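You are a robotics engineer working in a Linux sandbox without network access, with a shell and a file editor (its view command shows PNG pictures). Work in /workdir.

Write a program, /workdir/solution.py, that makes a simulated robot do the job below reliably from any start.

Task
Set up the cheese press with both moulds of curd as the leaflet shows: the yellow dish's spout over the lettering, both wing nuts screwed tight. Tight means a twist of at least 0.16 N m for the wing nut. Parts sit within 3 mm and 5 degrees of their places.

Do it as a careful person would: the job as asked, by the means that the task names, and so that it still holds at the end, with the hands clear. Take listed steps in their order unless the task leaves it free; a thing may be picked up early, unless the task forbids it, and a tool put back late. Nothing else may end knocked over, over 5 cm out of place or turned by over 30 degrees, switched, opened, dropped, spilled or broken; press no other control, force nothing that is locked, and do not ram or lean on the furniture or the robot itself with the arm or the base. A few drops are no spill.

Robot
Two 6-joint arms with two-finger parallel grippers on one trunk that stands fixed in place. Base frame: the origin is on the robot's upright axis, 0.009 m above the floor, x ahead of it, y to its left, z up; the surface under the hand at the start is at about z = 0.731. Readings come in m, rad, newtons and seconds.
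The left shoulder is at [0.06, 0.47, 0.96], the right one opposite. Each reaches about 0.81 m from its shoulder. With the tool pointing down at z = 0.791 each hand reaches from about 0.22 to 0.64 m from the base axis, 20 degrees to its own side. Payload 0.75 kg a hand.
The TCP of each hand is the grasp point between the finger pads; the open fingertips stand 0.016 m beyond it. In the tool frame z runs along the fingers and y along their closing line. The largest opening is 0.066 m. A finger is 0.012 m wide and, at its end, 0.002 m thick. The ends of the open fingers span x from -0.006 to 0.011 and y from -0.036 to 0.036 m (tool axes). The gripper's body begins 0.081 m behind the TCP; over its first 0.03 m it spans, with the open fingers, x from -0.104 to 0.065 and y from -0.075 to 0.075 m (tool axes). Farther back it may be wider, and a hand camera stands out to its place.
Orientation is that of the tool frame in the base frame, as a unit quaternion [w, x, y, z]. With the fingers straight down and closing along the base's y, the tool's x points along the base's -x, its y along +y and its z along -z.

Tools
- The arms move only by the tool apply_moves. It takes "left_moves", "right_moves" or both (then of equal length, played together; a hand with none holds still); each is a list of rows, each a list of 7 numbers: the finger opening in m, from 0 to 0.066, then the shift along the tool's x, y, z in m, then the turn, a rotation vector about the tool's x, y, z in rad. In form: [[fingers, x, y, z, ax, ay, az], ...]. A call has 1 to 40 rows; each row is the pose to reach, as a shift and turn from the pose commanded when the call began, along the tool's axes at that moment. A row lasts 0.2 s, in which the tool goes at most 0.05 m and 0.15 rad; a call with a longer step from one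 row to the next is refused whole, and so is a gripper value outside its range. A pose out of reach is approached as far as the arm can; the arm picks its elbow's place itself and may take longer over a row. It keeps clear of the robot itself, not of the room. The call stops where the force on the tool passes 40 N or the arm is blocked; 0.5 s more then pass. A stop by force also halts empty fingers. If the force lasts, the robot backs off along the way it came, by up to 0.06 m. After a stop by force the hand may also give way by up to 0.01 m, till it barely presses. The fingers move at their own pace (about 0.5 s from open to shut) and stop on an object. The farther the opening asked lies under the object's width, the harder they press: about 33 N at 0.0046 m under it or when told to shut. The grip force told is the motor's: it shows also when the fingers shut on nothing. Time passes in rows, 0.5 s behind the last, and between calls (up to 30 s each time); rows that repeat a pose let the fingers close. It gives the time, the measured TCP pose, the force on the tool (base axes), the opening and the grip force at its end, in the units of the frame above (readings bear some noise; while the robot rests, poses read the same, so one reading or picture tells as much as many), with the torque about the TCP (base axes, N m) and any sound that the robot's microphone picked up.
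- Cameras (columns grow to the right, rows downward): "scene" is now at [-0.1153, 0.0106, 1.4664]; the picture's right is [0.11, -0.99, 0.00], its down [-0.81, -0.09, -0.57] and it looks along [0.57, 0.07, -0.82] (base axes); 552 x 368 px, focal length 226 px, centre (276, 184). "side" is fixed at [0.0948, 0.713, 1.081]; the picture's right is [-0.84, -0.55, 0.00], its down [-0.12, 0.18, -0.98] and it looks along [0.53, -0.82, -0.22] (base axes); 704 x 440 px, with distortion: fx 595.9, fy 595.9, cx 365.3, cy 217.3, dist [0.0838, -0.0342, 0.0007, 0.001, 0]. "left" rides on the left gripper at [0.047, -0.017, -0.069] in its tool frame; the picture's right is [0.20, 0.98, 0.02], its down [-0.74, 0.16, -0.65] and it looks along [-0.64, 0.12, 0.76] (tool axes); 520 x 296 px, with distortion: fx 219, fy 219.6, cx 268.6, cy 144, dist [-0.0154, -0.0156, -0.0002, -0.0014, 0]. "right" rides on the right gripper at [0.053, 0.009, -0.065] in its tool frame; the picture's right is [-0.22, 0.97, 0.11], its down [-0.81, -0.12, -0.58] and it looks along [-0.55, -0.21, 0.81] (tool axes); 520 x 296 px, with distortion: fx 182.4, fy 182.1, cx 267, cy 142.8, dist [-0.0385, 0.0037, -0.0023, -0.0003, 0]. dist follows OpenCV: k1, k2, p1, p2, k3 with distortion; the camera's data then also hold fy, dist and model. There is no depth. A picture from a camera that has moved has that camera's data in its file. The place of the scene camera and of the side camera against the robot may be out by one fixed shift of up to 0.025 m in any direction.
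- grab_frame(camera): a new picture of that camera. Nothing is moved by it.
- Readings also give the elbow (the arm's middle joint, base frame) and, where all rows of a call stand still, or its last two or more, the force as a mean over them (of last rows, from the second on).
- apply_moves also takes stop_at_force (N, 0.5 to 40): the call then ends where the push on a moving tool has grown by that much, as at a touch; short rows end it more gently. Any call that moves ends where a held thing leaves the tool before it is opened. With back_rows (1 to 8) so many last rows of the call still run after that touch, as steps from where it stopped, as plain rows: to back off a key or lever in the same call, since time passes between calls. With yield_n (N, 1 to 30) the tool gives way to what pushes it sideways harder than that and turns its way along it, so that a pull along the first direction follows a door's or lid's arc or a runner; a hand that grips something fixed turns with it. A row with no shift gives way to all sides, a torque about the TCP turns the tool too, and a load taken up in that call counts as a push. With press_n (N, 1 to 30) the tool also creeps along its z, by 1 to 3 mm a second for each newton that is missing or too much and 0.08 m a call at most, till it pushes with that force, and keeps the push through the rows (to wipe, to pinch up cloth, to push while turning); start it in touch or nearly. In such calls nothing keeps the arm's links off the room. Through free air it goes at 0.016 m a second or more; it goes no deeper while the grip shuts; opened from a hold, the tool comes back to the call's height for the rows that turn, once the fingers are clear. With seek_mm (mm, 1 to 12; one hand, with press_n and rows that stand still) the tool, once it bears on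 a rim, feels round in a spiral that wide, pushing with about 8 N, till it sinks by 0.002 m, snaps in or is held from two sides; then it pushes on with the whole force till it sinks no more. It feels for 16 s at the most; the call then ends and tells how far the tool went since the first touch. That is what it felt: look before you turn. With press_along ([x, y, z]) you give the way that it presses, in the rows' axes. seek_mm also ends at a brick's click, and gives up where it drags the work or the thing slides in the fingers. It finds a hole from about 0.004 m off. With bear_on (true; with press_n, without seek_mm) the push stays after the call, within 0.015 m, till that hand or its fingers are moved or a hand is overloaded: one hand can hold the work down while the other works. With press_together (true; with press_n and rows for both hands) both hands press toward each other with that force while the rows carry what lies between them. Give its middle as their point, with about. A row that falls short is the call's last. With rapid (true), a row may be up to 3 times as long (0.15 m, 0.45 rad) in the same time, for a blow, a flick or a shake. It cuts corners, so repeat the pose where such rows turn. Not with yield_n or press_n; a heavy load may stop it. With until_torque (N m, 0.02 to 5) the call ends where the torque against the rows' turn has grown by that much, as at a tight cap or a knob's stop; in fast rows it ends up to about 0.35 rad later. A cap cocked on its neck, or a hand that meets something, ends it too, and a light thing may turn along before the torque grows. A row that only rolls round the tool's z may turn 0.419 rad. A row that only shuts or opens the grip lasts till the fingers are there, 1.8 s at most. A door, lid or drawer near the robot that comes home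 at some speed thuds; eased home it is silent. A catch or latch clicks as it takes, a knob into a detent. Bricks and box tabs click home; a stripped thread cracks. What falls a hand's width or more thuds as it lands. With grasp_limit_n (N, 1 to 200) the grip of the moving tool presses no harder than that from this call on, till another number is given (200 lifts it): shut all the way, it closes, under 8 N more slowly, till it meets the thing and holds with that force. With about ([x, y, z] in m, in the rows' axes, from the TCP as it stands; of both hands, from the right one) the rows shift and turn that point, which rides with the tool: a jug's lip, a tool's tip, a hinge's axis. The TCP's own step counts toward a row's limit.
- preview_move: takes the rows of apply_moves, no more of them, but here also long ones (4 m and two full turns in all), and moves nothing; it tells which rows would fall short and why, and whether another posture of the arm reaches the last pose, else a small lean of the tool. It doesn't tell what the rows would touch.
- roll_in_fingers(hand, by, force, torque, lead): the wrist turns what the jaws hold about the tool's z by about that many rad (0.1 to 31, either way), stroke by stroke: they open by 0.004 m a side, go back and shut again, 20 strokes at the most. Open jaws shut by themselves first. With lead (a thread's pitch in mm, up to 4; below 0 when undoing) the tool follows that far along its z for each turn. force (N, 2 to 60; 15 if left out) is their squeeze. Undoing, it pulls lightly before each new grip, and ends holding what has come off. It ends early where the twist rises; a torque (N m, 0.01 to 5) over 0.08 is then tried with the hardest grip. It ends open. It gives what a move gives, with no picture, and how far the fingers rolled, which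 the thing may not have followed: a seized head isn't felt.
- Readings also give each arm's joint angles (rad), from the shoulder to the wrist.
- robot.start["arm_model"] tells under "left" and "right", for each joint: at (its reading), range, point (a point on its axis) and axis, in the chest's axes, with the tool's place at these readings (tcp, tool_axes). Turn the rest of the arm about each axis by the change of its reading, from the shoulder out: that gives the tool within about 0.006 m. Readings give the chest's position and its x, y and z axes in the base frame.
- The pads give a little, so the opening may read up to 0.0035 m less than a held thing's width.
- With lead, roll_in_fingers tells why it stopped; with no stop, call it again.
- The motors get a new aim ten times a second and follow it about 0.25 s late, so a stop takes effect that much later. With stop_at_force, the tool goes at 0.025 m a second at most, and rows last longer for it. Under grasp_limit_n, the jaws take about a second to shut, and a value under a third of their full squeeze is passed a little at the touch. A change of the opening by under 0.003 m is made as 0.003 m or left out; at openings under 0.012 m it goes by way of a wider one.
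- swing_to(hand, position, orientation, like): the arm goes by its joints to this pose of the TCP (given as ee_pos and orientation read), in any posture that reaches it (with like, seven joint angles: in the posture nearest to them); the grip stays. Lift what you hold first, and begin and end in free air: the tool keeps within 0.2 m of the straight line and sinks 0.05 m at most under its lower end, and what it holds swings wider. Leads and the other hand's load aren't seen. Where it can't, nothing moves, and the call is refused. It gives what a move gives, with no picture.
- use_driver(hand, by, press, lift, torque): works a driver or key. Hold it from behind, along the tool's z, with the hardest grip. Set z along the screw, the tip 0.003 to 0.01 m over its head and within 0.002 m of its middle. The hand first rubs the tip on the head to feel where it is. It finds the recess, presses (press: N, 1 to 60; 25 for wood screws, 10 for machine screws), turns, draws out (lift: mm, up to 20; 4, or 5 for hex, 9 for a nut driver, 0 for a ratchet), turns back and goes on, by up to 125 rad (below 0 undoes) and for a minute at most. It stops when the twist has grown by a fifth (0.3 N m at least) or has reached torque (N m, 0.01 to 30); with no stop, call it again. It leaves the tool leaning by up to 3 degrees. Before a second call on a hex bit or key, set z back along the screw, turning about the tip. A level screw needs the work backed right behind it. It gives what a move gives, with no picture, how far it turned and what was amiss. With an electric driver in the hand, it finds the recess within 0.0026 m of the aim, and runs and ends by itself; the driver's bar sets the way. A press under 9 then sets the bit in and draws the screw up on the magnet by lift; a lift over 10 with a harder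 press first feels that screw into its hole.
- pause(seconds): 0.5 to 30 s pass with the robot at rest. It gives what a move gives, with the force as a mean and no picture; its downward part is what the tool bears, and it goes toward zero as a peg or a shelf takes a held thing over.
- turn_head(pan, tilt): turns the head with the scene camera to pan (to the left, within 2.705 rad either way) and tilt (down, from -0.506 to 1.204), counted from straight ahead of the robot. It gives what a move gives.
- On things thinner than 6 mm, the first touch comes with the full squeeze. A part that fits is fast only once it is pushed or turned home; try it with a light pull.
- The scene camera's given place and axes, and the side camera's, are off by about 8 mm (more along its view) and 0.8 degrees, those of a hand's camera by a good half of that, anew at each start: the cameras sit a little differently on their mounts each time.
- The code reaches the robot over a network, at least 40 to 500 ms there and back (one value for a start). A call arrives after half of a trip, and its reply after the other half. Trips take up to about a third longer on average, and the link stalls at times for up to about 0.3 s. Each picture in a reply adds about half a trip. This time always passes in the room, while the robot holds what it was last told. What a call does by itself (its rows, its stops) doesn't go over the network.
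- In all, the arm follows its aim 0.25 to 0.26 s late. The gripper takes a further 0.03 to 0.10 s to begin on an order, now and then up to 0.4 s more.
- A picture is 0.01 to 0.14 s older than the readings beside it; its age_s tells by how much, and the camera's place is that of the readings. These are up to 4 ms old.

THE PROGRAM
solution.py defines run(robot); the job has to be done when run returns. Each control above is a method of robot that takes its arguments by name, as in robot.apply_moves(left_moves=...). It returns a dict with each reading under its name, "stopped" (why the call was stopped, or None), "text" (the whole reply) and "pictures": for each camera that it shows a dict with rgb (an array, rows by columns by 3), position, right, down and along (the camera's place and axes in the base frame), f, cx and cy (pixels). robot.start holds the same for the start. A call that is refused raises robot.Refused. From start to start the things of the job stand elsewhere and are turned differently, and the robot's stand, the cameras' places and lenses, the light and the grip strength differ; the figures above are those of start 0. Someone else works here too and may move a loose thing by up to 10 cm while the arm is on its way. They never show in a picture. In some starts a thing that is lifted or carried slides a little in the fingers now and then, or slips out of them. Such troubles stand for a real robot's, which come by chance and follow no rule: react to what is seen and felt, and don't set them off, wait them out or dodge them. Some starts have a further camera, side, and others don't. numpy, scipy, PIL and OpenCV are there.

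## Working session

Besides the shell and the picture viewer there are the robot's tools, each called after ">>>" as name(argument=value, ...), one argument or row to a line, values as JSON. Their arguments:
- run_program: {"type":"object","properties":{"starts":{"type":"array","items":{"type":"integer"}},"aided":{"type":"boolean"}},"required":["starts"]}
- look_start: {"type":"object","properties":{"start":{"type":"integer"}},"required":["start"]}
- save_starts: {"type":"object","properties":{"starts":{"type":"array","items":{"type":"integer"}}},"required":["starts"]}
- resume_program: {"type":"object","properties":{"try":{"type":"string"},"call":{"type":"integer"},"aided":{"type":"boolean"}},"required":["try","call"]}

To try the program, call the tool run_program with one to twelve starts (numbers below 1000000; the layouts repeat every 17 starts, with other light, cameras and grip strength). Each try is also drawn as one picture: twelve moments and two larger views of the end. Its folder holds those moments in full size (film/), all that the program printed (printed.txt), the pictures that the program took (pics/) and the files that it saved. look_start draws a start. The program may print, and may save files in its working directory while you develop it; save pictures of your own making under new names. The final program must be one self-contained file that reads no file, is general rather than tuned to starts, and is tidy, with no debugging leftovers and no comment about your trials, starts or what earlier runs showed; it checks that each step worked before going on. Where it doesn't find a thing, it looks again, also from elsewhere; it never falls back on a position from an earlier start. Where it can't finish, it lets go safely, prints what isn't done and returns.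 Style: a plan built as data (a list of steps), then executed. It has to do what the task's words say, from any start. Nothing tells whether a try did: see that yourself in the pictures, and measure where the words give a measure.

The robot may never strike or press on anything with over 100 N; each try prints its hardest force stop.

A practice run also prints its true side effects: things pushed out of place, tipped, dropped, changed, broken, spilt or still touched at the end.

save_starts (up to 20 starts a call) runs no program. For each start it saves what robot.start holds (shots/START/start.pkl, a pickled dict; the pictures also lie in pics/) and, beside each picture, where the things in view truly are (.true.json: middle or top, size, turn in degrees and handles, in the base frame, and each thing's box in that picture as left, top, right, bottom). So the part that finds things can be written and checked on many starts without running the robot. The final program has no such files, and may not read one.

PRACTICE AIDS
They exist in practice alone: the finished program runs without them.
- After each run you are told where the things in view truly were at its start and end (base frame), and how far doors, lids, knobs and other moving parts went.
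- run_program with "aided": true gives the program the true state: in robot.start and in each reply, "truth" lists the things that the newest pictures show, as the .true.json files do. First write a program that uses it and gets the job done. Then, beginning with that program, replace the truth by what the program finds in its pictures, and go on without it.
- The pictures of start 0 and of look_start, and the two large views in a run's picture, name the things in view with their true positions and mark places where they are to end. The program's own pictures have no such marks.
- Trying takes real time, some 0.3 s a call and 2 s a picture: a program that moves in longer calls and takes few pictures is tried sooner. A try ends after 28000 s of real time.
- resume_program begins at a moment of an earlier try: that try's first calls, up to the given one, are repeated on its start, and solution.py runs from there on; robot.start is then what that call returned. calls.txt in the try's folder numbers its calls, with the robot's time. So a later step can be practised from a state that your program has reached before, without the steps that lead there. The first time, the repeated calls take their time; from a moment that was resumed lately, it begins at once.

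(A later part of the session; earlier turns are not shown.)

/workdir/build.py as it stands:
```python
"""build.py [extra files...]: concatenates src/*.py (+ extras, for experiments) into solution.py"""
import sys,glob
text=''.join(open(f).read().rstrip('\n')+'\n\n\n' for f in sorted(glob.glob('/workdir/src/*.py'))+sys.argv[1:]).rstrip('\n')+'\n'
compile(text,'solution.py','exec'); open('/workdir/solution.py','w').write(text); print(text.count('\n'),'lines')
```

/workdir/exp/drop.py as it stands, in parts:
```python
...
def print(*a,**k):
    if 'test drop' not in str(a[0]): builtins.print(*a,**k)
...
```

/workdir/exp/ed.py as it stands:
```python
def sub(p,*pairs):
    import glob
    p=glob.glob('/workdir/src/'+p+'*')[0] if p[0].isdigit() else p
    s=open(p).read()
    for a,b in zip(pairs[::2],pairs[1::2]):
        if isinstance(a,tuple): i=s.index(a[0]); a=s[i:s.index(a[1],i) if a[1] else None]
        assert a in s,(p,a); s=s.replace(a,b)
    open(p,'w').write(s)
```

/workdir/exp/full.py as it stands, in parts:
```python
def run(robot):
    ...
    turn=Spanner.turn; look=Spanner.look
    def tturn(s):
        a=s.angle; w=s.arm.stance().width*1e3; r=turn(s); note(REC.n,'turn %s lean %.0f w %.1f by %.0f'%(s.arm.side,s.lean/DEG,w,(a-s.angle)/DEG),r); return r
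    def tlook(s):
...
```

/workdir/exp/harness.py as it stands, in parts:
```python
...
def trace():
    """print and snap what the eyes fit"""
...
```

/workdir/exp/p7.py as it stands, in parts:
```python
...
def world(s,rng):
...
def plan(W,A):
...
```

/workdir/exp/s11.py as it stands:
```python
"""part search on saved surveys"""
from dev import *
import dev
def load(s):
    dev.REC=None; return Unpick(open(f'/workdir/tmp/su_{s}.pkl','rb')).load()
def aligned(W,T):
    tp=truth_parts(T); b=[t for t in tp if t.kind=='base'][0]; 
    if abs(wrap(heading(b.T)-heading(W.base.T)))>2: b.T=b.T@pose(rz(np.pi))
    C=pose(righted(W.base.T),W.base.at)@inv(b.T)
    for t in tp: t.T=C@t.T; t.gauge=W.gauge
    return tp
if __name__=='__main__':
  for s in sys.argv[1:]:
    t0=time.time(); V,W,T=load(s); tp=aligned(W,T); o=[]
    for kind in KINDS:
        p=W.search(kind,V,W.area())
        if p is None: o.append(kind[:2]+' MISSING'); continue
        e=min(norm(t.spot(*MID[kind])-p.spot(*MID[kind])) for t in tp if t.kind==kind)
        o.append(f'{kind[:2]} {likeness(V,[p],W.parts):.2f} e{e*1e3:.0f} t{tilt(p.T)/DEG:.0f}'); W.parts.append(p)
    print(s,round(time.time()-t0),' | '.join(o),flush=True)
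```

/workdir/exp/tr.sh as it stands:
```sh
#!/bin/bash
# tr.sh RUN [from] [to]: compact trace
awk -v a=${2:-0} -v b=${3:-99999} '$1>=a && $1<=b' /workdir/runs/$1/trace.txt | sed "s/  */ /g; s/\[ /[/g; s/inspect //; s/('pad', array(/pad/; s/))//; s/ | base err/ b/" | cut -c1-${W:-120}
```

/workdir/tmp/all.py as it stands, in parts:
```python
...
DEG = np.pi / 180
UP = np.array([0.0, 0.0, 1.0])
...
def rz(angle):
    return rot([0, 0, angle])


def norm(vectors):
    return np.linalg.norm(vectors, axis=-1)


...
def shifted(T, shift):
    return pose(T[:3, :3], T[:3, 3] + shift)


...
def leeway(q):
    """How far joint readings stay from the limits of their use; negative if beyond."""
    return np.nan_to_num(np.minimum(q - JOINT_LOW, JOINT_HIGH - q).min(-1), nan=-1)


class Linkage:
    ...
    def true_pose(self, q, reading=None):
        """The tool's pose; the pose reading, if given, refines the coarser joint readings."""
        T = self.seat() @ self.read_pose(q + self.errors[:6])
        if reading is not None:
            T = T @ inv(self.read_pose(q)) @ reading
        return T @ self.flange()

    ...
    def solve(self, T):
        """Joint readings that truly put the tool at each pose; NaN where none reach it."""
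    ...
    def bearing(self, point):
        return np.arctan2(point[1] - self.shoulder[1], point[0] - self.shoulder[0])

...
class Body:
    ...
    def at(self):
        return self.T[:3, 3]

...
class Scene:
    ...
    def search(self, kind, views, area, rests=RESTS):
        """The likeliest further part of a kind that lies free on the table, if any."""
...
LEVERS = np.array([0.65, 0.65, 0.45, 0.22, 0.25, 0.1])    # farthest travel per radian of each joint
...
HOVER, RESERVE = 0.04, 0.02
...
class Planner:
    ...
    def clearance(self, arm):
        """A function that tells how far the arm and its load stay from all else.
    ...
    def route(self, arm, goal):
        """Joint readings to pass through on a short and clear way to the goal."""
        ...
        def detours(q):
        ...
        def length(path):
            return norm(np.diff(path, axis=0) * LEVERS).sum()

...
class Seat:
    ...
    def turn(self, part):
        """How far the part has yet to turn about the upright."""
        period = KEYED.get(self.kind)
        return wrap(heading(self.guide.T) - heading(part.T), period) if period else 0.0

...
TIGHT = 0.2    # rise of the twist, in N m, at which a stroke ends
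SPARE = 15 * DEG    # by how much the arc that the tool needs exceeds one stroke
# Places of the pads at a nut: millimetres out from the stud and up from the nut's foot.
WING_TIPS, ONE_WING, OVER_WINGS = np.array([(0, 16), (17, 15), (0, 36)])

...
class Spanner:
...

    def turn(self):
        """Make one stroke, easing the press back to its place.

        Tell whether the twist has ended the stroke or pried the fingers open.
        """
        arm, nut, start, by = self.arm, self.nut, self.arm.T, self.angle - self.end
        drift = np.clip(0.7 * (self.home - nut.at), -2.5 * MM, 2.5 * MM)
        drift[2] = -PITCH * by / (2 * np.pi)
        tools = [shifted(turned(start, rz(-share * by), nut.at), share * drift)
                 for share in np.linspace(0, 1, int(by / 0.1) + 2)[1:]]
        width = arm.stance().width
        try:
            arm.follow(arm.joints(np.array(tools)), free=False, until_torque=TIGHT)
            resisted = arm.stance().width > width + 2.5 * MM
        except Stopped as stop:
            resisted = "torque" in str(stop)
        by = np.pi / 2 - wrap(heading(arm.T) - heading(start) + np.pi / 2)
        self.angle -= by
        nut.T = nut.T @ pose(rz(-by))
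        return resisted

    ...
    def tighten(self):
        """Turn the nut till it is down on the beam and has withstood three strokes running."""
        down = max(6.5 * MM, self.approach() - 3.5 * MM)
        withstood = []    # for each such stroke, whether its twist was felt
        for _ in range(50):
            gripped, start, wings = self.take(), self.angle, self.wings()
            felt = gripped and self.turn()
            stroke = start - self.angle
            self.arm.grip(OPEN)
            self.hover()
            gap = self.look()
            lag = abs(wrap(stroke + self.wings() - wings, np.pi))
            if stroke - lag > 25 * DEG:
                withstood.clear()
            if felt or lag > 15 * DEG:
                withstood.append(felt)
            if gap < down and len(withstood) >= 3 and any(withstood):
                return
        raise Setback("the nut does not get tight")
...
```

```bash
cd /workdir/exp && python - <<'E'
from ed import sub
sub('65','''SPARE = 15 * DEG    # by how much the arc that the tool needs exceeds one stroke
''','''SPARE = 15 * DEG    # by how much the arc that the tool needs exceeds one stroke
PROBE = 30 * DEG    # the stroke on a nut that may be tight; a longer one could drag the press
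''','''    def turn(self):
        """Make one stroke, easing the press back to its place.
''','''    def turn(self, most):
        """Make one stroke, easing the press back to its place.
''','''self.arm.T, self.angle - self.end
''','''self.arm.T, min(self.angle - self.end, most)
''','''felt = gripped and self.turn()''','''felt = gripped and self.turn(PROBE if withstood else np.inf)''',
'''stroke - lag > 25 * DEG''','''stroke - lag > 20 * DEG''')
sub('/workdir/exp/full.py','def tturn(s):','def tturn(s,*k):','r=turn(s);','r=turn(s,*k);')
E
cd ..; W=160 exp/tr.sh 048_start117 200 400 | grep -A45 "lower the beam" | head -64; W=160 exp/tr.sh 048_start114 180 300 | grep -A22 "lower the beam" | head -30
```

```text
219 #### lower the beam over the studs clock 386.4 cpu 77 real 663
220 == transfer beam right pad [0. 0. 11.3] lean 22 cant 16 cost 7.2 
225 locate beam 0.83 err [-5.4 0.8 -0.1] tilt 0.1/0 w 45.6 
229 locate beam 0.81 err [-5.4 0.9 -0.2] tilt 0.1/0 w 45.6 
236 locate beam 0.84 err [-5.1 0.5 -0.1] tilt 5.8/8 w 31.6 pad[1.9, 0. , 16.2]
239 locate beam 0.82 err [-5.2 1.9 0.9] tilt 1.3/2 w 31.6 pad[3.3, 0.1, 16.2]
239 SETBACK Setback("out of the right arm's reach") ['fit:2106', 'insert:2066', 'glide:1351', 'joints:1310']
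244 locate beam 0.82 err [-3.5 -2. 0.1] tilt 1.2/1 w 31.6 pad[2.6, -0.1, 17.9]
247 #### lower the beam over the studs clock 455.5 cpu 93 real 757
249 == transfer beam right pad [0. 0. 9.] lean 30 cant 0 cost 1.1 
252 locate beam 0.45 err [27.7 -6.4 -0. ] tilt 0.1/0 w 45.6 
252 SETBACK Setback('the beam has shifted') ['fit:2104', 'pick:1977']
252 #### lower the beam over the studs clock 467.3 cpu 97 real 770
254 == transfer beam right pad [0. 0. 9.4] lean 25 cant -10 cost 1.9 
257 locate beam 0.29 err [26.9 -8.6 0.4] tilt 0.1/0 w 45.6 
257 LOST beam [280.7 -442.4 734. ]
257 SETBACK Setback('the beam is no longer where it was') ['fit:2104', 'pick:1975']
257 #### lower the beam over the studs clock 480.5 cpu 102 real 786
267 SEARCH beam 5 [(4, 0, 0.83)] [([0.253, -0.436, 0.744], 80.0, 0)]
273 SEARCH beam 8 [(4, 1, 0.78)] [([0.253, -0.436, 0.744], 80.0, 0)]
273 FOUND beam [248.5 -437.4 743. ] 0 press [443.9 -238.4 -3.6]
273 == transfer beam right pad [0. 0. 12.1] lean 34 cant 16 cost 6.1 
276 locate beam 0.7 err [-3.5 -2.2 0.5] tilt 0.4/0 w 44.5 
280 locate beam 0.72 err [-3.3 -1.1 -0.3] tilt 0.4/0 w 44.5 
287 locate beam 0.82 err [-2.5 -1.9 0.3] tilt 14.2/18 w 31.3 pad[-0.4, -0.7, 11.3]
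291 locate beam 0.9 err [-5.6 -1.3 -0.2] tilt 0.5/4 w 31.3 pad[-0.6, -0.2, 10.4]
297 beam 0.86 [0.5 2.5 187.3] -0.3 err [-4.3 -0.7 0.7] tilt 3.2/4 b [-4.6 -1.6 -1.1]
300 beam 0.81 [1.7 -1.3 178.5] 0.1 err [-4.5 -0.6 0.7] tilt 0.4/1 b [-4.4 -1.3 -1.4]
303 beam 0.82 [0.9 -1.1 153.6] -0.2 err [-5. -0.2 0.5] tilt 2.4/2 b [-4.5 -0.4 -0.8]
306 beam 0.81 [-0.3 -0.8 140.8] 0.0 err [-5.2 -0. 0.6] tilt 0.5/1 b [-4.8 0.4 -0.9]
310 beam 0.77 [-0.3 0.2 140.5] -0.1 err [-4.8 -0.3 0.2] tilt 0.4/0 b [-4.9 0.2 -1. ]
310 #### put a wing nut on the left stud clock 603.8 cpu 142 real 962
311 == transfer nut right pad [0. 0. 13.9] lean 0 cant 0 cost 5.1 [290. -0. 732.9]
316 locate nut 0.71 err [-4. -1.5 -0.3] tilt 0.0/0 w 62.9 
320 locate nut 0.71 err [-3.8 -1.9 0.6] tilt 0.1/0 w 62.9 
324 locate nut 0.76 err [-2.8 -2. 2.2] tilt 0.6/0 w 50.7 pad[0.4, 1. , 12.6]
326 locate nut 0.65 err [-6.1 -3.8 3.2] tilt 1.0/0 w 50.7 pad[0.3, 1.2, 12.2]
329 == transfer nut left pad [0. 0. 13.9] lean 8 cant -0 cost 0.1 
332 locate nut 0.51 err [-5.8 -1.9 2.9] tilt 0.1/0 w 62.9 
335 locate nut 0.58 err [-5.8 -2. 2.6] tilt 0.1/0 w 62.9 
339 locate nut 0.61 err [-5.2 -1.5 2.1] tilt 0.6/0 w 50.7 pad[-0.3, 0.7, 15.4]
341 locate nut 0.61 err [-4.6 0.7 -1.2] tilt 5.9/0 w 50.7 pad[-0.2, -1.5, 18.9]
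347 nut 0.61 [-109.3 -1.3 188.7] -74.7 err [-5. 0.2 -0.7] tilt 6.6/6 b [-4.6 0.6 -1.7]
350 nut 0.59 [-110.3 0.1 177.7] -74.9 err [-5.3 -0. -0.2] tilt 1.5/0 b [-4.4 0.3 -1.5]
353 nut 0.61 [-107.6 -0.1 168. ] -74.9 err [-4.6 -0.7 0. ] tilt 0.7/0 b [-4.7 0.4 -1.6]
357 nut 0.53 [-107.8 -0.3 168.1] -74.9 err [-5. -0.4 -0.1] tilt 0.7/0 b [-4.7 0.4 -1.8]
357 #### put a wing nut on the right stud clock 707.4 cpu 151 real 1073
358 == transfer nut right pad [0. 0. 13.9] lean 7 cant 0 cost 0.2 
361 locate nut 0.71 err [-4. -0.9 -0.7] tilt 0.0/0 w 64.6 
365 locate nut 0.73 err [-3.8 -1.2 0.1] tilt 0.1/0 w 64.6 
371 locate nut 0.78 err [-3. -1.9 1.7] tilt 0.7/0 w 50.7 pad[0.5, 0.6, 12.5]
374 locate nut 0.72 err [-3.5 1.1 3.1] tilt 0.6/0 w 50.7 pad[0.4, 0.9, 11.6]
380 nut 0.58 [109. -0.4 183.8] -89.8 err [-3.6 0.4 1.1] tilt 0.4/1 b [-4.4 -0.4 -0.7]
383 nut 0.55 [109. -0. 177.7] 89.7 err [-4.1 -0.6 0.6] tilt 1.6/1 b [-4.9 -0.4 -1.1]
386 nut 0.6 [107.6 0.1 167.5] 89.7 err [-4.8 -0.1 0.6] tilt 1.2/0 b [-5. -0.1 -1. ]
390 nut 0.55 [107.6 0.5 167.8] -89.8 err [-4.4 -0.4 0.8] tilt 1.7/0 b [-4.5 -0.3 -0.9]
390 #### screw the left wing nut tight clock 773.7 cpu 155 real 1139
396 locate nut 0.59 err [-6. -0.9 0.9] tilt 0.1/0 w 64.6 
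396 nut 0.6 [-107.8 -0.9 168.4] -75.3 err [-5.8 -0.8 0.4] tilt 2.2/0 b [-5. -0.1 -1.8]
396 gap 8.3 [0.5, 0.109, 0.924] rel 105
399 turn left lean -10 w 3.1 by 96 False
216 #### lower the beam over the studs clock 392.4 cpu 75 real 699
217 == transfer beam right pad [0. 0. 12.1] lean 34 cant 16 cost 13.9 
222 locate beam 0.76 err [3.1 -18.2 1.2] tilt 0.3/0 w 44.4 
222 SETBACK Setback('the beam has shifted') ['fit:2104', 'pick:1977']
222 #### lower the beam over the studs clock 417.4 cpu 79 real 722
225 == transfer beam left pad [79.5 0. 8.9] lean 45 cant -0 cost 22.0 
229 locate beam 0.78 err [1.4 -7.3 1.1] tilt 0.3/0 w 45.0 
229 SETBACK Setback('the beam has shifted') ['fit:2104', 'pick:1977']
229 #### lower the beam over the studs clock 448.3 cpu 85 real 750
232 == transfer beam left pad [-79.5 0. 8.9] lean 45 cant 0 cost 19.6 
236 locate beam 0.81 err [0.7 -6.7 0.9] tilt 0.3/0 w 45.0 
239 locate beam 0.81 err [1.2 -7. 0.7] tilt 0.2/0 w 45.0 
244 locate beam 0.81 err [1. -7.2 1. ] tilt 0.2/0 w 31.1 pad[80.6, -0.2, 7.7]
247 locate beam 0.83 err [-0.8 -5.2 2.4] tilt 0.4/1 w 31.1 pad[80.5, -0.3, 7.8]
253 beam 0.77 [0.5 1. 187.8] 0.8 err [-0.3 -5. 0.9] tilt 0.1/0 b [-0.3 -4.3 -0.3]
254 locate beam 0.8 err [0.3 -5. 0.9] tilt 0.1/0 w 31.1 pad[80.4, 0.2, 7.8]
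254 beam 0.77 [0.4 1. 187.8] 0.8 err [-0.2 -5. 0.9] tilt 0.1/0 b [-0.3 -4.4 -0.3]
257 beam 0.8 [0.1 -1. 179.4] -0.1 err [-0. -4.5 0.5] tilt 0.2/0 b [-0.2 -4.6 -0.3]
260 beam 0.76 [-0.7 1.3 162.5] 0.0 err [0. -5. 0.7] tilt 0.3/1 b [-0.4 -4.7 -0.2]
261 locate beam 0.76 err [0.4 -4.8 0.7] tilt 0.3/1 w 31.1 pad[80.3, 0. , 7.7]
261 beam 0.76 [-0.7 1.3 162.4] -0.0 err [0. -5. 0.7] tilt 0.3/1 b [-0.4 -4.7 -0.1]
264 beam 0.67 [-0.3 1.6 151.9] 0.1 err [0.5 -4.6 2.3] tilt 5.0/5 b [0.1 -5.4 -0.1]
265 locate beam 0.75 err [1. -4.2 1.2] tilt 5.2/5 w 31.1 pad[79.6, 0.1, 7.4]
265 beam 0.74 [-0.6 1. 150.7] -0.1 err [0.4 -4.5 1.1] tilt 5.2/5 b [0.2 -5.4 -0.1]
269 beam 0.72 [0.6 0.8 140.6] -0.1 err [-0.9 -4.7 1.3] tilt 0.4/0 b [-0.9 -5.3 0.1]
270 locate beam 0.71 err [-0.4 -4.5 1.4] tilt 0.4/0 w 31.1 pad[79.7, -0. , 7.4]
270 beam 0.72 [0.6 0.8 140.6] -0.1 err [-0.9 -4.7 1.3] tilt 0.4/0 b [-0.8 -5.3 0.1]
274 beam 0.72 [0.5 0.7 140.9] 0.1 err [-1.2 -3.8 1.5] tilt 0.1/0 b [-1. -4.4 0. ]
274 #### put a wing nut on the left stud clock 552.8 cpu 118 real 919
275 == transfer nut right pad [0. 0. 13.9] lean 30 cant 0 cost 2.8 
```

```bash
cd /workdir && cat exp/drop.py exp/noscrew.py; cp -r src tmp/src_bak9; ls runs | cut -c1-3 | uniq -c | tail -14
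```

```text
SKIP='tighten'; DROP=1
import builtins
def print(*a,**k):
    if 'test drop' not in str(a[0]): builtins.print(*a,**k)
DROPS='mould follower beam nut'; ATTEMPTS=7
SKIP='tighten'
     12 035
     10 036
      1 037
      1 038
      1 039
      1 040
      1 041
     12 042
     12 043
      1 044
     12 045
      1 046
      4 047
     12 048
```

```bash
cd /workdir && sed -i "s/DROPS='mould/DROPS='dish mould/" exp/drop.py && python build.py exp/harness.py exp/full.py exp/drop.py
```

```text
2641 lines
```

>>> run_program(
  starts=[87,88,89,124,125,126],
  aided=true,
)

```text
start 87: the program ran to its end; ended at 3605 s after 939 calls; force stops 0; side effects: none; picture: runs/049_start87/film.png
truly, at the start (base frame, m): whey dish middle [0.521, 0.155, 0.758], turned -55.0 degrees; filled curd mould middle [0.69, 0.063, 0.78], turned 107.0 degrees; wooden follower middle [0.41, -0.018, 0.77], turned -100.0 degrees; filled curd mould middle [0.333, -0.543, 0.776], turned -87.0 degrees; wooden follower middle [0.399, -0.435, 0.77], turned -21.0 degrees; press beam middle [0.658, -0.172, 0.756], turned -98.0 degrees; wing nut middle [0.499, -0.43, 0.758], turned 151.0 degrees; wing nut middle [0.578, -0.618, 0.758], turned -38.0 degrees; cheese press base middle [0.493, -0.21, 0.829], turned -97.0 degrees; press parts board middle [0.531, -0.214, 0.745], turned -97.0 degrees
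truly, at the end (base frame, m): whey dish middle [0.479, -0.208, 0.791], turned -97.0 degrees; filled curd mould middle [0.781, -0.044, 0.763], turned -102.0 degrees; wooden follower middle [0.41, -0.018, 0.77], turned -100.0 degrees; filled curd mould middle [0.498, -0.169, 0.818], turned -140.0 degrees; wooden follower middle [0.399, -0.435, 0.77], turned -21.0 degrees; press beam middle [0.658, -0.172, 0.756], turned -98.0 degrees; wing nut middle [0.501, -0.431, 0.758], turned 158.0 degrees; wing nut middle [0.578, -0.618, 0.758], turned -38.0 degrees
Could not stand the right mould in the dish: cannot find a mould.
Could not stand the right mould in the dish: cannot find a mould.
Could not stand the right mould in the dish: the mould is no longer where it was.
Could not stand the right mould in the dish: cannot find a mould.
Could not stand the right mould in the dish: cannot find a mould.
Could not stand the right mould in the dish: cannot find a mould.
Could not stand the right mould in the dish: no arm can get at the mould.
undone ['stand the right mould in the dish']

start 88: the program ran to its end; ended at 3228 s after 954 calls; force stops 0; side effects: press tray was dropped, not set down; press mould was dropped, not set down; press beam was dropped, not set down; press mould was dropped, not set down; picture: runs/049_start88/film.png
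truly, at the start (base frame, m): whey dish middle [0.357, 0.319, 0.765], turned -50.0 degrees; filled curd mould middle [0.524, -0.333, 0.787], turned -51.0 degrees; wooden follower middle [0.479, -0.21, 0.777], turned -52.0 degrees; filled curd mould middle [0.572, 0.43, 0.787], turned -51.0 degrees; wooden follower middle [0.484, 0.418, 0.777], turned -70.0 degrees; press beam middle [0.611, 0.025, 0.763], turned 110.0 degrees; wing nut middle [0.649, -0.158, 0.765], turned 106.0 degrees; wing nut middle [0.636, -0.303, 0.765], turned 155.0 degrees; cheese press base middle [0.483, 0.023, 0.836], turned -84.0 degrees; press parts board middle [0.521, 0.026, 0.752], turned -84.0 degrees
truly, at the end (base frame, m): whey dish middle [0.469, 0.022, 0.798], turned -85.0 degrees; filled curd mould middle [0.487, -0.017, 0.825], turned 63.0 degrees; wooden follower middle [0.487, -0.017, 0.863], turned -72.0 degrees; filled curd mould middle [0.479, 0.062, 0.825], turned 88.0 degrees; wooden follower middle [0.479, 0.062, 0.863], turned -134.0 degrees; press beam middle [0.601, -0.115, 0.763], turned 86.0 degrees; wing nut middle [0.661, -0.156, 0.765], turned -176.0 degrees; wing nut middle [0.636, -0.303, 0.765], turned 155.0 degrees
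Could not stand the left mould in the dish: the mould is no longer where it was.
Could not stand the left mould in the dish: the mould is upside down.
Could not stand the left mould in the dish: the mould does not sit right.
Could not stand the left mould in the dish: the mould is upside down.
Could not put a follower on the right curd: the follower has shifted.
Could not put a follower on the right curd: the follower has shifted.
Could not lower the beam over the studs: the beam has shifted.
Could not lower the beam over the studs: the fingers missed the beam.
Could not lower the beam over the studs: the beam has shifted.
Could not lower the beam over the studs: the beam has shifted.
Could not lower the beam over the studs: the beam has shifted.
undone ['lower the beam over the studs']

start 89: the program ran to its end; ended at 2018 s after 719 calls; force stops 0; side effects: none; picture: runs/049_start89/film.png
truly, at the start (base frame, m): whey dish middle [0.473, 0.12, 0.762], turned 29.0 degrees; filled curd mould middle [0.366, -0.188, 0.777], turned 133.0 degrees; wooden follower middle [0.629, 0.084, 0.774], turned 93.0 degrees; filled curd mould middle [0.442, -0.45, 0.783], turned 160.0 degrees; wooden follower middle [0.629, 0.246, 0.774], turned 21.0 degrees; press beam middle [0.648, -0.141, 0.76], turned 92.0 degrees; wing nut middle [0.61, -0.361, 0.762], turned -74.0 degrees; wing nut middle [0.546, -0.512, 0.762], turned -116.0 degrees; cheese press base middle [0.501, -0.146, 0.832], turned -95.0 degrees; press parts board middle [0.538, -0.149, 0.749], turned -95.0 degrees
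truly, at the end (base frame, m): whey dish middle [0.488, -0.144, 0.795], turned -95.0 degrees; filled curd mould middle [0.506, -0.105, 0.821], turned -38.0 degrees; wooden follower middle [0.193, -0.073, 0.763], turned -125.0 degrees; filled curd mould middle [0.499, -0.183, 0.821], turned -96.0 degrees; wooden follower middle [0.505, -0.105, 0.858], turned -139.0 degrees; press beam middle [0.649, -0.14, 0.76], turned 92.0 degrees; wing nut middle [0.626, -0.279, 0.762], turned -74.0 degrees; wing nut middle [0.546, -0.512, 0.762], turned -116.0 degrees
Could not put the dish on the base, spout over the lettering: the dish does not go in.
Could not stand the left mould in the dish: the right arm was stopped: stopped in row 11 (right hand): the held thing left the tool; the commanded pose is now the measured one.
Could not put a follower on the right curd: no arm can get at the follower.
Could not put a follower on the right curd: no arm can get at the follower.
Could not put a follower on the right curd: no arm can get at the follower.
Could not put a follower on the right curd: no arm can get at the follower.
Could not put a follower on the right curd: no arm can get at the follower.
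undone ['put a follower on the right curd']

start 124: the program ran to its end; ended at 3873 s after 1171 calls; force stops 1, the hardest at 40 N; side effects: none; picture: runs/049_start124/film.png
truly, at the start (base frame, m): whey dish middle [0.459, 0.217, 0.772], turned 126.0 degrees; filled curd mould middle [0.429, -0.28, 0.794], turned 43.0 degrees; wooden follower middle [0.529, -0.506, 0.784], turned -51.0 degrees; filled curd mould middle [0.591, 0.133, 0.794], turned 97.0 degrees; wooden follower middle [0.642, 0.262, 0.784], turned 49.0 degrees; press beam middle [0.634, -0.078, 0.77], turned 94.0 degrees; wing nut middle [0.568, -0.282, 0.772], turned 127.0 degrees; wing nut middle [0.557, -0.341, 0.772], turned 176.0 degrees; cheese press base middle [0.509, -0.098, 0.843], turned -90.0 degrees; press parts board middle [0.547, -0.098, 0.759], turned -90.0 degrees
truly, at the end (base frame, m): whey dish middle [0.492, -0.099, 0.805], turned -90.0 degrees; filled curd mould middle [0.507, -0.14, 0.832], turned 21.0 degrees; wooden follower middle [0.507, -0.14, 0.87], turned -22.0 degrees; filled curd mould middle [0.507, -0.059, 0.832], turned -64.0 degrees; wooden follower middle [0.507, -0.059, 0.87], turned 38.0 degrees; press beam middle [0.505, -0.1, 0.903], turned 90.0 degrees; wing nut middle [0.506, 0.004, 0.931], turned 165.0 degrees; wing nut middle [0.678, -0.192, 0.767], turned -99.0 degrees
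Could not stand the left mould in the dish: the mould is upside down.
Could not put a follower on the left curd: the right arm was stopped: stopped in row 40 (right hand): the force on the tool passed its limit at 40 N (the readings are from after the stop); the commanded pose is now the measured one.
Could not put a wing nut on the right stud: the fingers missed the nut.
Could not put a wing nut on the right stud: the fingers missed the nut.
Could not put a wing nut on the right stud: the nut is no longer where it was.
Could not put a wing nut on the right stud: the fingers missed the nut.
Could not put a wing nut on the right stud: the nut is no longer where it was.
undone ['put a wing nut on the right stud']

start 125: the program ran to its end; ended at 3674 s after 1098 calls; force stops 1, the hardest at 43 N; side effects: press mould was dropped, not set down; press beam was dropped, not set down; press mould was dropped, not set down; picture: runs/049_start125/film.png
truly, at the start (base frame, m): whey dish middle [0.446, 0.293, 0.763], turned -67.0 degrees; filled curd mould middle [0.467, -0.259, 0.785], turned 34.0 degrees; wooden follower middle [0.437, 0.079, 0.775], turned -167.0 degrees; filled curd mould middle [0.482, -0.488, 0.785], turned 145.0 degrees; wooden follower middle [0.649, 0.253, 0.775], turned -148.0 degrees; press beam middle [0.658, -0.099, 0.761], turned 87.0 degrees; wing nut middle [0.61, -0.302, 0.763], turned 16.0 degrees; wing nut middle [0.544, -0.374, 0.763], turned -35.0 degrees; cheese press base middle [0.512, -0.085, 0.834], turned -90.0 degrees; press parts board middle [0.55, -0.085, 0.75], turned -90.0 degrees
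truly, at the end (base frame, m): whey dish middle [0.503, -0.081, 0.799], turned -91.0 degrees; filled curd mould middle [0.53, -0.04, 0.83], turned 35.0 degrees; wooden follower middle [0.568, -0.121, 0.857], turned 115.0 degrees; filled curd mould middle [0.54, -0.121, 0.832], turned 95.0 degrees; wooden follower middle [0.545, -0.038, 0.865], turned -80.0 degrees; press beam middle [0.519, -0.082, 0.879], turned 89.0 degrees; wing nut middle [0.704, -0.072, 0.749], turned 92.0 degrees; wing nut middle [0.544, -0.374, 0.763], turned -35.0 degrees
Could not stand the right mould in the dish: the mould is no longer where it was.
Could not put a wing nut on the left stud: the right arm was stopped: stopped in row 5 (right hand): the force on the tool passed its limit at 43 N (the readings are from after the stop); the commanded pose is now the measured one.
Could not put a wing nut on the left stud: no arm can get at the nut.
Could not put a wing nut on the left stud: no arm can get at the nut.
Could not put a wing nut on the left stud: the fingers missed the nut.
Could not put a wing nut on the left stud: no arm can get at the nut.
Could not put a wing nut on the left stud: no arm can get at the nut.
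undone ['put a wing nut on the left stud']

start 126: the program ran to its end; ended at 3706 s after 1090 calls; force stops 0; side effects: press tray was dropped, not set down; press mould was dropped, not set down; press mould was dropped, not set down; picture: runs/049_start126/film.png
truly, at the start (base frame, m): whey dish middle [0.434, 0.298, 0.77], turned -47.0 degrees; filled curd mould middle [0.421, -0.198, 0.792], turned -142.0 degrees; wooden follower middle [0.472, -0.315, 0.782], turned -44.0 degrees; filled curd mould middle [0.623, 0.399, 0.792], turned -23.0 degrees; wooden follower middle [0.6, 0.306, 0.782], turned -61.0 degrees; press beam middle [0.632, 0.011, 0.768], turned 85.0 degrees; wing nut middle [0.563, -0.142, 0.77], turned 159.0 degrees; wing nut middle [0.626, -0.231, 0.77], turned -73.0 degrees; cheese press base middle [0.508, 0.007, 0.842], turned -91.0 degrees; press parts board middle [0.547, 0.006, 0.756], turned -91.0 degrees; tile parts board middle [0.402, 0.01, 0.655], turned -91.0 degrees
truly, at the end (base frame, m): whey dish middle [0.494, 0.008, 0.803], turned -91.0 degrees; filled curd mould middle [0.508, -0.032, 0.83], turned 8.0 degrees; wooden follower middle [0.19, -0.367, 0.766], turned -125.0 degrees; filled curd mould middle [0.509, 0.048, 0.83], turned -17.0 degrees; wooden follower middle [0.509, 0.048, 0.869], turned -100.0 degrees; press beam middle [0.637, 0.006, 0.768], turned 83.0 degrees; wing nut middle [0.563, -0.142, 0.77], turned 159.0 degrees; wing nut middle [0.626, -0.231, 0.77], turned -73.0 degrees
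Could not put the dish on the base, spout over the lettering: the left arm was stopped: stopped in row 4 (left hand): the held thing left the tool; the commanded pose is now the measured one.
Could not stand the left mould in the dish: the mould is no longer where it was.
Could not stand the left mould in the dish: the mould is upside down.
Could not stand the right mould in the dish: the mould is upside down.
Could not put a follower on the left curd: cannot see the follower in the fingers.
Could not put a follower on the right curd: the follower is no longer where it was.
Could not put a follower on the right curd: no arm can get at the follower.
Could not put a follower on the right curd: no arm can get at the follower.
Could not put a follower on the right curd: no arm can get at the follower.
Could not put a follower on the right curd: no arm can get at the follower.
Could not put a follower on the right curd: no arm can get at the follower.
undone ['put a follower on the right curd']
```

```bash
cd /workdir && for s in 87 88 89 124 125 126; do echo "== $s $(grep -c DROP runs/049_start$s/trace.txt)"; grep "DROP\|FOUND" runs/049_start$s/trace.txt | sed -E 's/ +/ /g; s/\.[0-9]?//g; s/press.*//' | tr '\n' ';' | cut -c1-1500; echo; done
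```

```text
== 87 3
76 DROP dish [-344 -60 74];101 FOUND dish [465 119 757] 0 ;163 DROP mould [-307 183 86];261 DROP mould [192 -27 210];283 FOUND mould [ 636 -598 772] 89 ;582 FOUND mould [ 222 -554 771] 70 ;938 FOUND mould [790 -38 761] 97 ;

== 88 10
74 DROP dish [-311 -72 158];95 FOUND dish [374 298 763] 0 ;144 FOUND mould [551 361 785] 0 ;153 DROP mould [-34 7 270];177 FOUND mould [482 -16 820] 87 ;217 DROP mould [-99 3 261];304 FOUND mould [488 51 820] 94 ;438 DROP mould [260 57 120 ];460 FOUND mould [ 642 -209 781] 93 ;473 FOUND nut [ 658 -159 763] 0 ;483 DROP mould [ 63 53 201];571 FOUND mould [678 -63 789 ] 53 ;610 DROP follower [-195 79 155];634 FOUND follower [572 195 776] 0 ;684 DROP follower [102 3 220];758 FOUND follower [476 -7 862] 132 ;780 DROP follower [160 -45 232];800 FOUND follower [ 253 -285 764] 0 ;845 DROP beam [ 11 47 227 ];865 FOUND beam [582 22 762 ] 0 ;880 DROP beam [ 8 90 112];902 FOUND beam [569 20 762 ] 0 ;

== 89 8
74 DROP dish [-281 -61 47];98 FOUND dish [478 123 761] 0 ;109 DROP dish [-149 -144 83];134 FOUND dish [368 -3 758] 5 ;273 DROP mould [-26 -16 120];297 FOUND mould [ 500 -107 826] 23 ;329 FOUND mould [ 506 -102 819] 0 ;366 DROP mould [284 -4 85];390 FOUND mould [ 546 -392 777] 90 ;403 DROP mould [155 45 220];424 FOUND mould [ 476 -391 777] 89 ;468 DROP follower [-187 85 157];492 FOUND follower [559 99 769] 107 ;552 DROP follower [-114 -103 79];577 FOUND follower [361 4 762] 0 ;589 DROP follower [-36 -37 190];652 FOUND follower [193 -73 762] 0 ;668 FOUND follower [193 -73 762] 0 ;685 FOUND follower [192 -73 762] 0 ;702 FOUND follower [193 -74 762] 0 ;718 FOUND follower [193 -74 762] 0 ;

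== 124 12
77 DROP dish [-268 -114 35];148 FOUND dish [325 163 768] 4 ;213 DROP mould [-79 32 205];295 FOUND beam [676 -85 770] 0 ;313 FOUND mould [638 5 788] 93 ;335 DROP mould [-354 90 141];420 FOUND mould [290 410 779] 89 ;439 FOUND follower [745 431 773] 0 ;478 DROP mould [187 -81 89];503 FOUND mould [ 434 -281 794] 0 ;545 DROP follower [-38 0 248 ];742 FOUND follower [512 -56 880] 57 ;754 DROP follower [-20 11 268];780 FOUND follower [312 37 773] 0 ;822 DROP follower [109 -50 220 ];845 FOUND follower [ 465 -223 819] 0 ;857 DROP follower [106 -66 243];880 FOUND follower [ 361 -255 770] 109 ;924 DROP beam [ -0 150 128 ];948 FOUND beam [ 652 -103 770] 0 ;994 DROP nut [162 79 162];1014 FOUND nut [ 677 -237 770 ] 103 ;1054 DROP nut [174 30 180];1074 FOUND nut [ 540 -269 772] 0 ;1087 DROP nut [171 51 165];1108 FOUND nut [ 666 -211 769] 96 ;1151 FOUND nut [ 677 -205 768] 92 ;

== 125 11
73 DROP dish [-336 -64 86];96 FOUND dish [436 233 762] 0 ;105 DROP dish [-236 -107 85];126 FOUND dish [376 120 757] 11 ;145 FOUND follower [461 75 774] 0 ;188 DROP mould [182 -44 171];211 FOUND mould [ 473 -248 784 ] 0 ;221 DROP mould [-41 13 218];245 FOUND mould [518 -38 830] 24 ;296 FOUND mould [ 517 -405 784 ] 0 ;306 DROP mould [ 67 22 292];329 FOUND mould [ 521 -104 818] 85 ;372 DROP follower [-277 138 78];394 FOUND follower [608 246 770] 111 ;405 DROP follower [-209 51 116];426 FOUND follower [484 180 770 ] 110 ;472 DROP follower [-176 -43 139 ];497 FOUND follower [490 111 774] 0 ;550 DROP beam [ 36 155 104];619 FOUND beam [682 -88 760] 0 ;653 DROP beam [ 37 109 133];675 FOUND beam [ 621 -111 760] 0 ;729 DROP nut [ 37 75 181];823 FOUND nut [441 -67 764] 19 ;912 FOUND nut [443 -45 766] 136 ;996 FOUND nut [446 -70 764] 29 ;1097 FOUND nut [580 15 769] 10 ;

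== 126 8
98 FOUND dish [408 304 770] 0 ;110 DROP dish [-309 -93 203];131 FOUND dish [403 302 770] 0 ;182 DROP mould [-207 90 175];282 FOUND mould [710 251 779] 60 ;391 FOUND mould [672 178 786 ] 90 ;433 DROP mould [-274 -37 77];453 FOUND mould [530 300 786] 89 ;470 FOUND follower [594 314 782] 0 ;518 DROP mould [ 58 3 210];626 FOUND mould [521 -0 836] 66 ;635 DROP mould [ 78 -36 291];656 FOUND mould [509 -12 833] 107 ;730 DROP follower [-71 24 228];753 FOUND follower [613 294 778] 107 ;771 DROP follower [-319 56 97];790 FOUND follower [568 310 782] 0 ;832 DROP follower [ 70 -26 239];902 FOUND follower [ 201 -371 763] 145 ;967 FOUND follower [ 194 -366 766] 119 ;983 FOUND follower [ 192 -363 767] 113 ;999 FOUND follower [ 193 -364 767] 115 ;1072 FOUND follower [ 193 -364 767] 115 ;1089 FOUND follower [ 192 -363 767] 113 ;
```

```bash
cd /workdir/exp && python - <<'E'
import re,glob
N=0
for run in sorted(glob.glob('/workdir/runs/03[2-9]*')+glob.glob('/workdir/runs/04*')):
    try: L=list(open(run+'/log.txt')); T=[l.split() for l in open(run+'/trace.txt',errors='ignore') if '== transfer' in l]
    except FileNotFoundError: continue
    N+=1
    for l in L:
        if 'held thing left' in l and 'until_torque' not in l:
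            n=int(l.split()[0]); k=[t[3] for t in T if int(t[0])<n]; rows=re.search(r"moves': (\d+)",l)
            if rows and int(rows[1])>2: print(run[-12:],n,k[-1:],re.search(r'row \d+',l)[0],'of',rows[1],re.search(r'\[[-\d., ]+\]',l)[0])
print(N)
E
cat c7.py | head -40; cat p7.py | head -50
```

```text
/032_start33 74 ['dish'] row 4 of 4 [0.5016, 0.2085, 0.8106]
/032_start33 389 ['nut'] row 5 of 12 [0.5363, -0.3408, 0.8987]
/032_start36 89 ['dish'] row 6 of 26 [0.4219, -0.0548, 0.8982]
/032_start36 138 ['dish'] row 3 of 3 [0.5419, -0.2158, 0.8317]
/035_start46 744 ['follower'] row 7 of 7 [0.3182, -0.1989, 0.8127]
/035_start46 933 ['follower'] row 7 of 7 [0.2975, -0.3416, 0.815]
/035_start52 279 ['mould'] row 7 of 7 [0.2623, -0.4513, 0.8129]
/035_start53 222 ['mould'] row 5 of 7 [0.3283, -0.5397, 0.8373]
/036_start58 71 ['dish'] row 7 of 7 [0.3903, 0.3035, 0.8242]
/036_start60 244 ['mould'] row 7 of 7 [0.5617, 0.2783, 0.8468]
/036_start60 322 ['mould'] row 5 of 40 [0.514, 0.2709, 0.85]
/036_start60 650 ['beam'] row 26 of 29 [0.5181, -0.1987, 0.9326]
/036_start66 382 ['beam'] row 7 of 7 [0.2858, -0.3845, 0.7895]
/038_start60 594 ['beam'] row 34 of 40 [0.4401, -0.1822, 1.0164]
/042_start74 139 ['mould'] row 7 of 7 [0.465, -0.2657, 0.8538]
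/042_start76 399 ['nut'] row 6 of 7 [0.6026, -0.494, 0.8153]
/042_start77 152 ['mould'] row 5 of 25 [0.3305, -0.0058, 0.896]
/043_start93 334 ['nut'] row 7 of 7 [0.2911, -0.0806, 0.8256]
/043_start95 157 ['follower'] row 24 of 40 [0.5798, 0.2391, 0.9316]
047_start106 92 ['dish'] row 8 of 26 [0.3766, -0.0088, 0.9518]
/048_start99 78 ['dish'] row 30 of 31 [0.4696, -0.0755, 0.8404]
049_start126 75 ['dish'] row 4 of 20 [0.3967, 0.2972, 0.9029]
/049_start89 308 ['mould'] row 11 of 15 [0.505, -0.1104, 0.9319]
94
"""c7.py RUN n [last]: replay one attempt, keeping in step by pictures; prints the fits"""
from dev import *
import dev
run,n=sys.argv[1],int(sys.argv[2]); last=int(sys.argv[3])
l=[l for l in open(f'/workdir/runs/{run}/trace.txt') if l.startswith(f'{n} ####')][0]
J=restore(run,n); R=dev.REC
def tr(p):
    T=R.tape[R.n].get('truth') or []; c=p.spot(*MID[p.kind]); t=[t for t in T if NAMES.get(t['name'])==p.kind]
    if not t: return ''
    t=min(t,key=lambda t:norm(t['centre']-c)); return f"err {(c-t['centre'])*1e3} tilt {tilt(p.T)/DEG:.0f}/{t['tilt']}"
for name in ('locate','inspect'):
    def mk(old,name=name):
        def f(s,arms,part,*a):
            r=old(s,arms,part,*a); print(R.n,name,'%.2f'%r,tr(part))
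            if R.n>last: sys.exit()
            return r
        return f
    setattr(Eyes,name,mk(getattr(Eyes,name)))
J.attempt([p for p in build_plan() if p.words in l][0])
"""offline planning over the layouts, from the true places"""
from dev import *
import json
class FakeArm(Arm):
    def __init__(s,h,L): s.side=h; s.linkage=L; s.opening=OPEN; s.q0=station(s,*PARK)
    def stance(s): return Stance(s.linkage,s.q0,s.linkage.read_pose(s.q0),s.opening)
def world(s,rng):
    T=[]
    for f in glob.glob(f'/workdir/shots/{s}/pics/*.true.json'):
        j=json.load(open(f)); T+=j if isinstance(j,list) else j['things']
    tp=truth_parts(T); b=[t for t in tp if t.kind=='board'][0]; base=[t for t in tp if t.kind=='base'][0]
    W=Scene(b,base); W.parts+=[t for t in tp if t.kind not in('board','base')]
    W.leaflet=Part('leaflet',b.T@pose(rx(60*DEG),(0,.24,.12)),Gauge(1)); A=[]
    for h,m in zip(SIDES,MOUNTS):
        L=Linkage(h); L.errors[:6]=rng.uniform(-1,1,6)*[.03,.006,.012,.1,.05,.07]; L.mount=m; A.append(FakeArm(h,L))
    return W,A
import s11; V=s11.load('018_start0')[0]; MOUNTS=[V[1].stance.linkage.mount,V[9].stance.linkage.mount]
def go(P,a,q):
    try: r=P.route(a,q); o=''
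    except Setback: o='!'
    a.q0=q; return o
def plan(W,A):
    P=Planner(W,A); out=''
    for kind in('dish','mould','follower','beam','nut'):
        for side in ((0,) if kind in KEYED else (-1,1)):
            seat=Seat(W,kind,side); G=seat.goals(); out+=f'|{kind[:1]}'
            if not W.loose(kind): out+='?'; p=Part(kind,G[0],W.gauge); W.parts.append(p); W.seated[kind,side]=p; continue
            p=max(W.loose(kind),key=lambda p:side*W.base.local(p.at)[0])
            for leg in range(4):
                try: t=P.transfer(p,G,seat.rise)
                except Setback as e: out+=' NONE'; break
                a=t.arm; a.opening=t.grasp.opening; out+=f' {a.side[0]}{180-tilt(t.tool)/DEG:.0f}:{t.cost:.0f}'+(f'x{abs(apply(t.grasp.T,PAD)[0])*1e3:.0f}' if kind in KEYED else '')+(f'c{abs(np.arcsin(t.tool[2,1]))/DEG:.0f}' if kind=='beam' else '')
                if kind=='beam' and t.stopover is not None: out+=str((twist(p.T,t.stopover)[[0,1,5]]*(1e3,1e3,57.3)).round())
                out+=go(P,a,a.joints(shifted(t.tool,HOVER*t.lead))); a.load=p; a.hold=inv(t.grasp.T); a.opening=t.grasp.width
                rise=seat.rise if t.stopover is None else HOVER
                c,T=P.hold(a,t.grasp,p,G if t.stopover is None else [t.stopover],rise,RESERVE)
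                out+=go(P,a,a.joints(shifted(T,rise*UP))); p.T=T@a.hold; a.load=None; a.opening=t.grasp.opening
                out+=go(P,a,station(a,*PARK))
                if t.stopover is None: break
            p.T=G[0]; W.seated[kind,side]=p; P.tried.clear()
    class H: arms=A; scene=W; eyes=None; planner=P
    for side in (-1,1):
        try: S=Spanner(H,W.seated['nut',side]); out+=f'|T {S.arm.side[0]}{S.lean/DEG:.0f}/{S.stroke/DEG:.0f}'
        except Setback: out+='|T NONE'
    return out
if __name__=='__main__':
  for s in map(int,sys.argv[1:]):
    t0=time.time(); out=plan(*world(s,np.random.default_rng())); print(s%17,round(time.time()-t0),out,flush=True)
```

```bash
cd /workdir/exp && cat > p8.py <<'E'
"""heights and clearances of the loaded routes"""
from p7 import *
import p7,collections
S=collections.defaultdict(list)
def go(P,a,q):
    t=time.process_time()
    try: r=P.route(a,q)
    except Setback: print('no route'); a.q0=q; return '!'
    t=time.process_time()-t
    if a.load:
        Q=np.concatenate([np.linspace(u,v,int(norm((u-v)*LEVERS)/.015)+1) for u,v in zip(r,r[1:])]); g=P.clearance(a)
        T=[a.linkage.true_pose(x)@a.hold for x in Q]; h=np.array([x[2,3] for x in T])-P.scene.board.at[2]; G=np.array([g(x) for x in Q])
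        S[a.load.kind].append((h.mean()*1e3,h.max()*1e3,G.min()*1e3,min(G[0],G[-1])*1e3,len(Q),max(map(tilt,T))/DEG,t))
    a.q0=q; return ''
p7.go=go
for s in map(int,sys.argv[1:]): plan(*world(s,np.random.default_rng(s)))
print('mean h, max h, least gap, end gap, samples, tilt, cpu')
for k,v in S.items(): print(k,len(v),np.mean(v,0),'min',np.min(v,0)[2:4],'max',np.max(v,0)[[1,5,6]])
E
python p8.py $(seq 17 33) > ../tmp/p8_old.txt 2>&1 &
sleep 20; python - <<'E'
from ed import sub
sub('45',('        def detours(q):','        def length(path):'),'''        def detours(q):
            T = arm.linkage.true_pose(q)
            outward = rz(arm.linkage.bearing(T[:3, 3]))[:, 0]
            shifts = [up * UP - back * outward
                      for up, back in product((0.05, 0.1, 0.16, 0.23), (0, 0.07, 0.16))]
            if arm.load:    # round the studs
                shifts += product((-0.12, -0.07, 0.07), (-0.06, 0, 0.06), [0.01])
            found = np.r_[arm.linkage.solve(np.array([shifted(T, shift) for shift in shifts])),
                          q - np.outer((0.2, 0.4), (0, 1, 0, 0, 0, 0))]
            return [q, *found[leeway(found) > min(0.03, leeway(q) - 0.01)]]

        def fall(q):
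            """How far the load would fall if it slipped."""
            if arm.load is None:
                return 0
            return (arm.linkage.true_pose(q) @ arm.hold)[2, 3] - self.scene.board.at[2]

''','''0.3 * max(0, 1 - room / 0.03) ** 2
''','''0.3 * max(0, 1 - room / 0.03) ** 2 + (2 * fall(q)) ** 3
''','on a short and clear way to the goal','on a short, low and clear way to the goal')
E
python p8.py $(seq 17 33); wait; cat ../tmp/p8_old.txt
```

```text
mean h, max h, least gap, end gap, samples, tilt, cpu
dish 25 [ 85.17 108.33  15.7   18.03  52.88  10.47   1.18] min [3.2 3.2] max [234.72  76.02   3.1 ]
mould 39 [73.13 94.85 21.77 22.5  59.38  7.17  1.65] min [12.75 12.75] max [210.04  65.02   4.42]
follower 37 [ 92.57 134.99  19.95  22.74  56.57  20.99   2.26] min [ 8.49 13.68] max [175.82  80.41   6.26]
beam 19 [139.05 178.97  16.9   18.55  33.     4.34   1.44] min [7.49 7.49] max [203.77  11.46   2.67]
nut 37 [116.93 197.66  23.23  28.05  45.68   6.13   1.52] min [10.93 16.39] max [218.47  50.92   3.43]
mean h, max h, least gap, end gap, samples, tilt, cpu
dish 25 [140.24 204.08  15.09  18.03  51.68  16.1    0.52] min [3.2 3.2] max [354.36  83.82   0.88]
mould 39 [142.98 227.46  22.27  22.5   54.28  17.06   0.31] min [12.75 12.75] max [336.85  65.67   0.8 ]
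follower 37 [147.38 234.42  22.55  22.74  49.43  27.1    0.17] min [13.68 13.68] max [415.67  98.66   0.35]
beam 19 [158.8  216.67  18.55  18.55  35.05   5.52   0.29] min [7.49 7.49] max [243.83  11.46   0.6 ]
nut 37 [151.92 216.03  26.28  28.05  43.16   8.39   0.14] min [16.39 16.39] max [348.53  64.44   0.55]
```

```bash
cd /workdir/exp && python - <<'E'
from ed import sub
sub('45',('        def fall(q):','        def length(path):'),'''        def astray(q):
            """How far over or under its carrying height the load is."""
            if arm.load is None:
                return 0
            return (arm.linkage.true_pose(q) @ arm.hold)[2, 3] - self.scene.board.at[2] - CARRYING

''',' + (2 * fall(q)) ** 3',' + 2 * astray(q) ** 2',
'''HOVER, RESERVE = 0.04, 0.02
''','''HOVER, RESERVE = 0.04, 0.02
CARRYING = 0.09    # a height that clears all loose parts, yet is no long fall
''','(-0.06, 0, 0.06), [0.01])','(-0.06, 0, 0.06), [0.02])')
E
python p8.py $(seq 17 25) > ../tmp/p8_a.txt & python p8.py $(seq 26 33); wait; cat ../tmp/p8_a.txt
```

```text
mean h, max h, least gap, end gap, samples, tilt, cpu
dish 10 [111.82 147.6   13.14  14.4   51.8   14.94   1.26] min [3.2 3.2] max [270.49  76.73   2.33]
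mould 19 [ 90.26 115.49  22.13  22.58  55.21   9.6    0.95] min [14.66 14.66] max [210.04  65.02   1.79]
follower 17 [104.86 148.59  20.75  21.72  59.35  22.85   1.51] min [15.45 15.45] max [150.89  87.99   4.05]
beam 9 [145.66 190.99  19.43  19.74  32.44   1.44   1.06] min [12.07 12.07] max [239.57  11.46   2.23]
nut 17 [131.61 203.48  24.31  28.46  41.12   3.96   0.88] min [16.91 16.91] max [228.47  18.89   2.35]
mean h, max h, least gap, end gap, samples, tilt, cpu
dish 15 [ 93.98 114.85  18.87  20.46  53.13   8.22   1.04] min [7.18 7.18] max [234.72  53.24   2.71]
mould 20 [ 88.34 109.93  22.37  22.42  59.55   5.37   1.14] min [12.75 12.75] max [206.5   40.98   2.55]
follower 20 [105.5  145.45  21.46  23.61  50.6   20.49   1.33] min [11.01 13.68] max [200.09  97.31   5.72]
beam 10 [141.55 179.41  15.55  17.47  33.9    5.82   1.1 ] min [7.49 7.49] max [206.31  11.46   1.81]
nut 20 [127.48 193.72  24.28  27.7   46.55   7.91   1.04] min [16.39 16.39] max [222.71  51.35   3.14]
```

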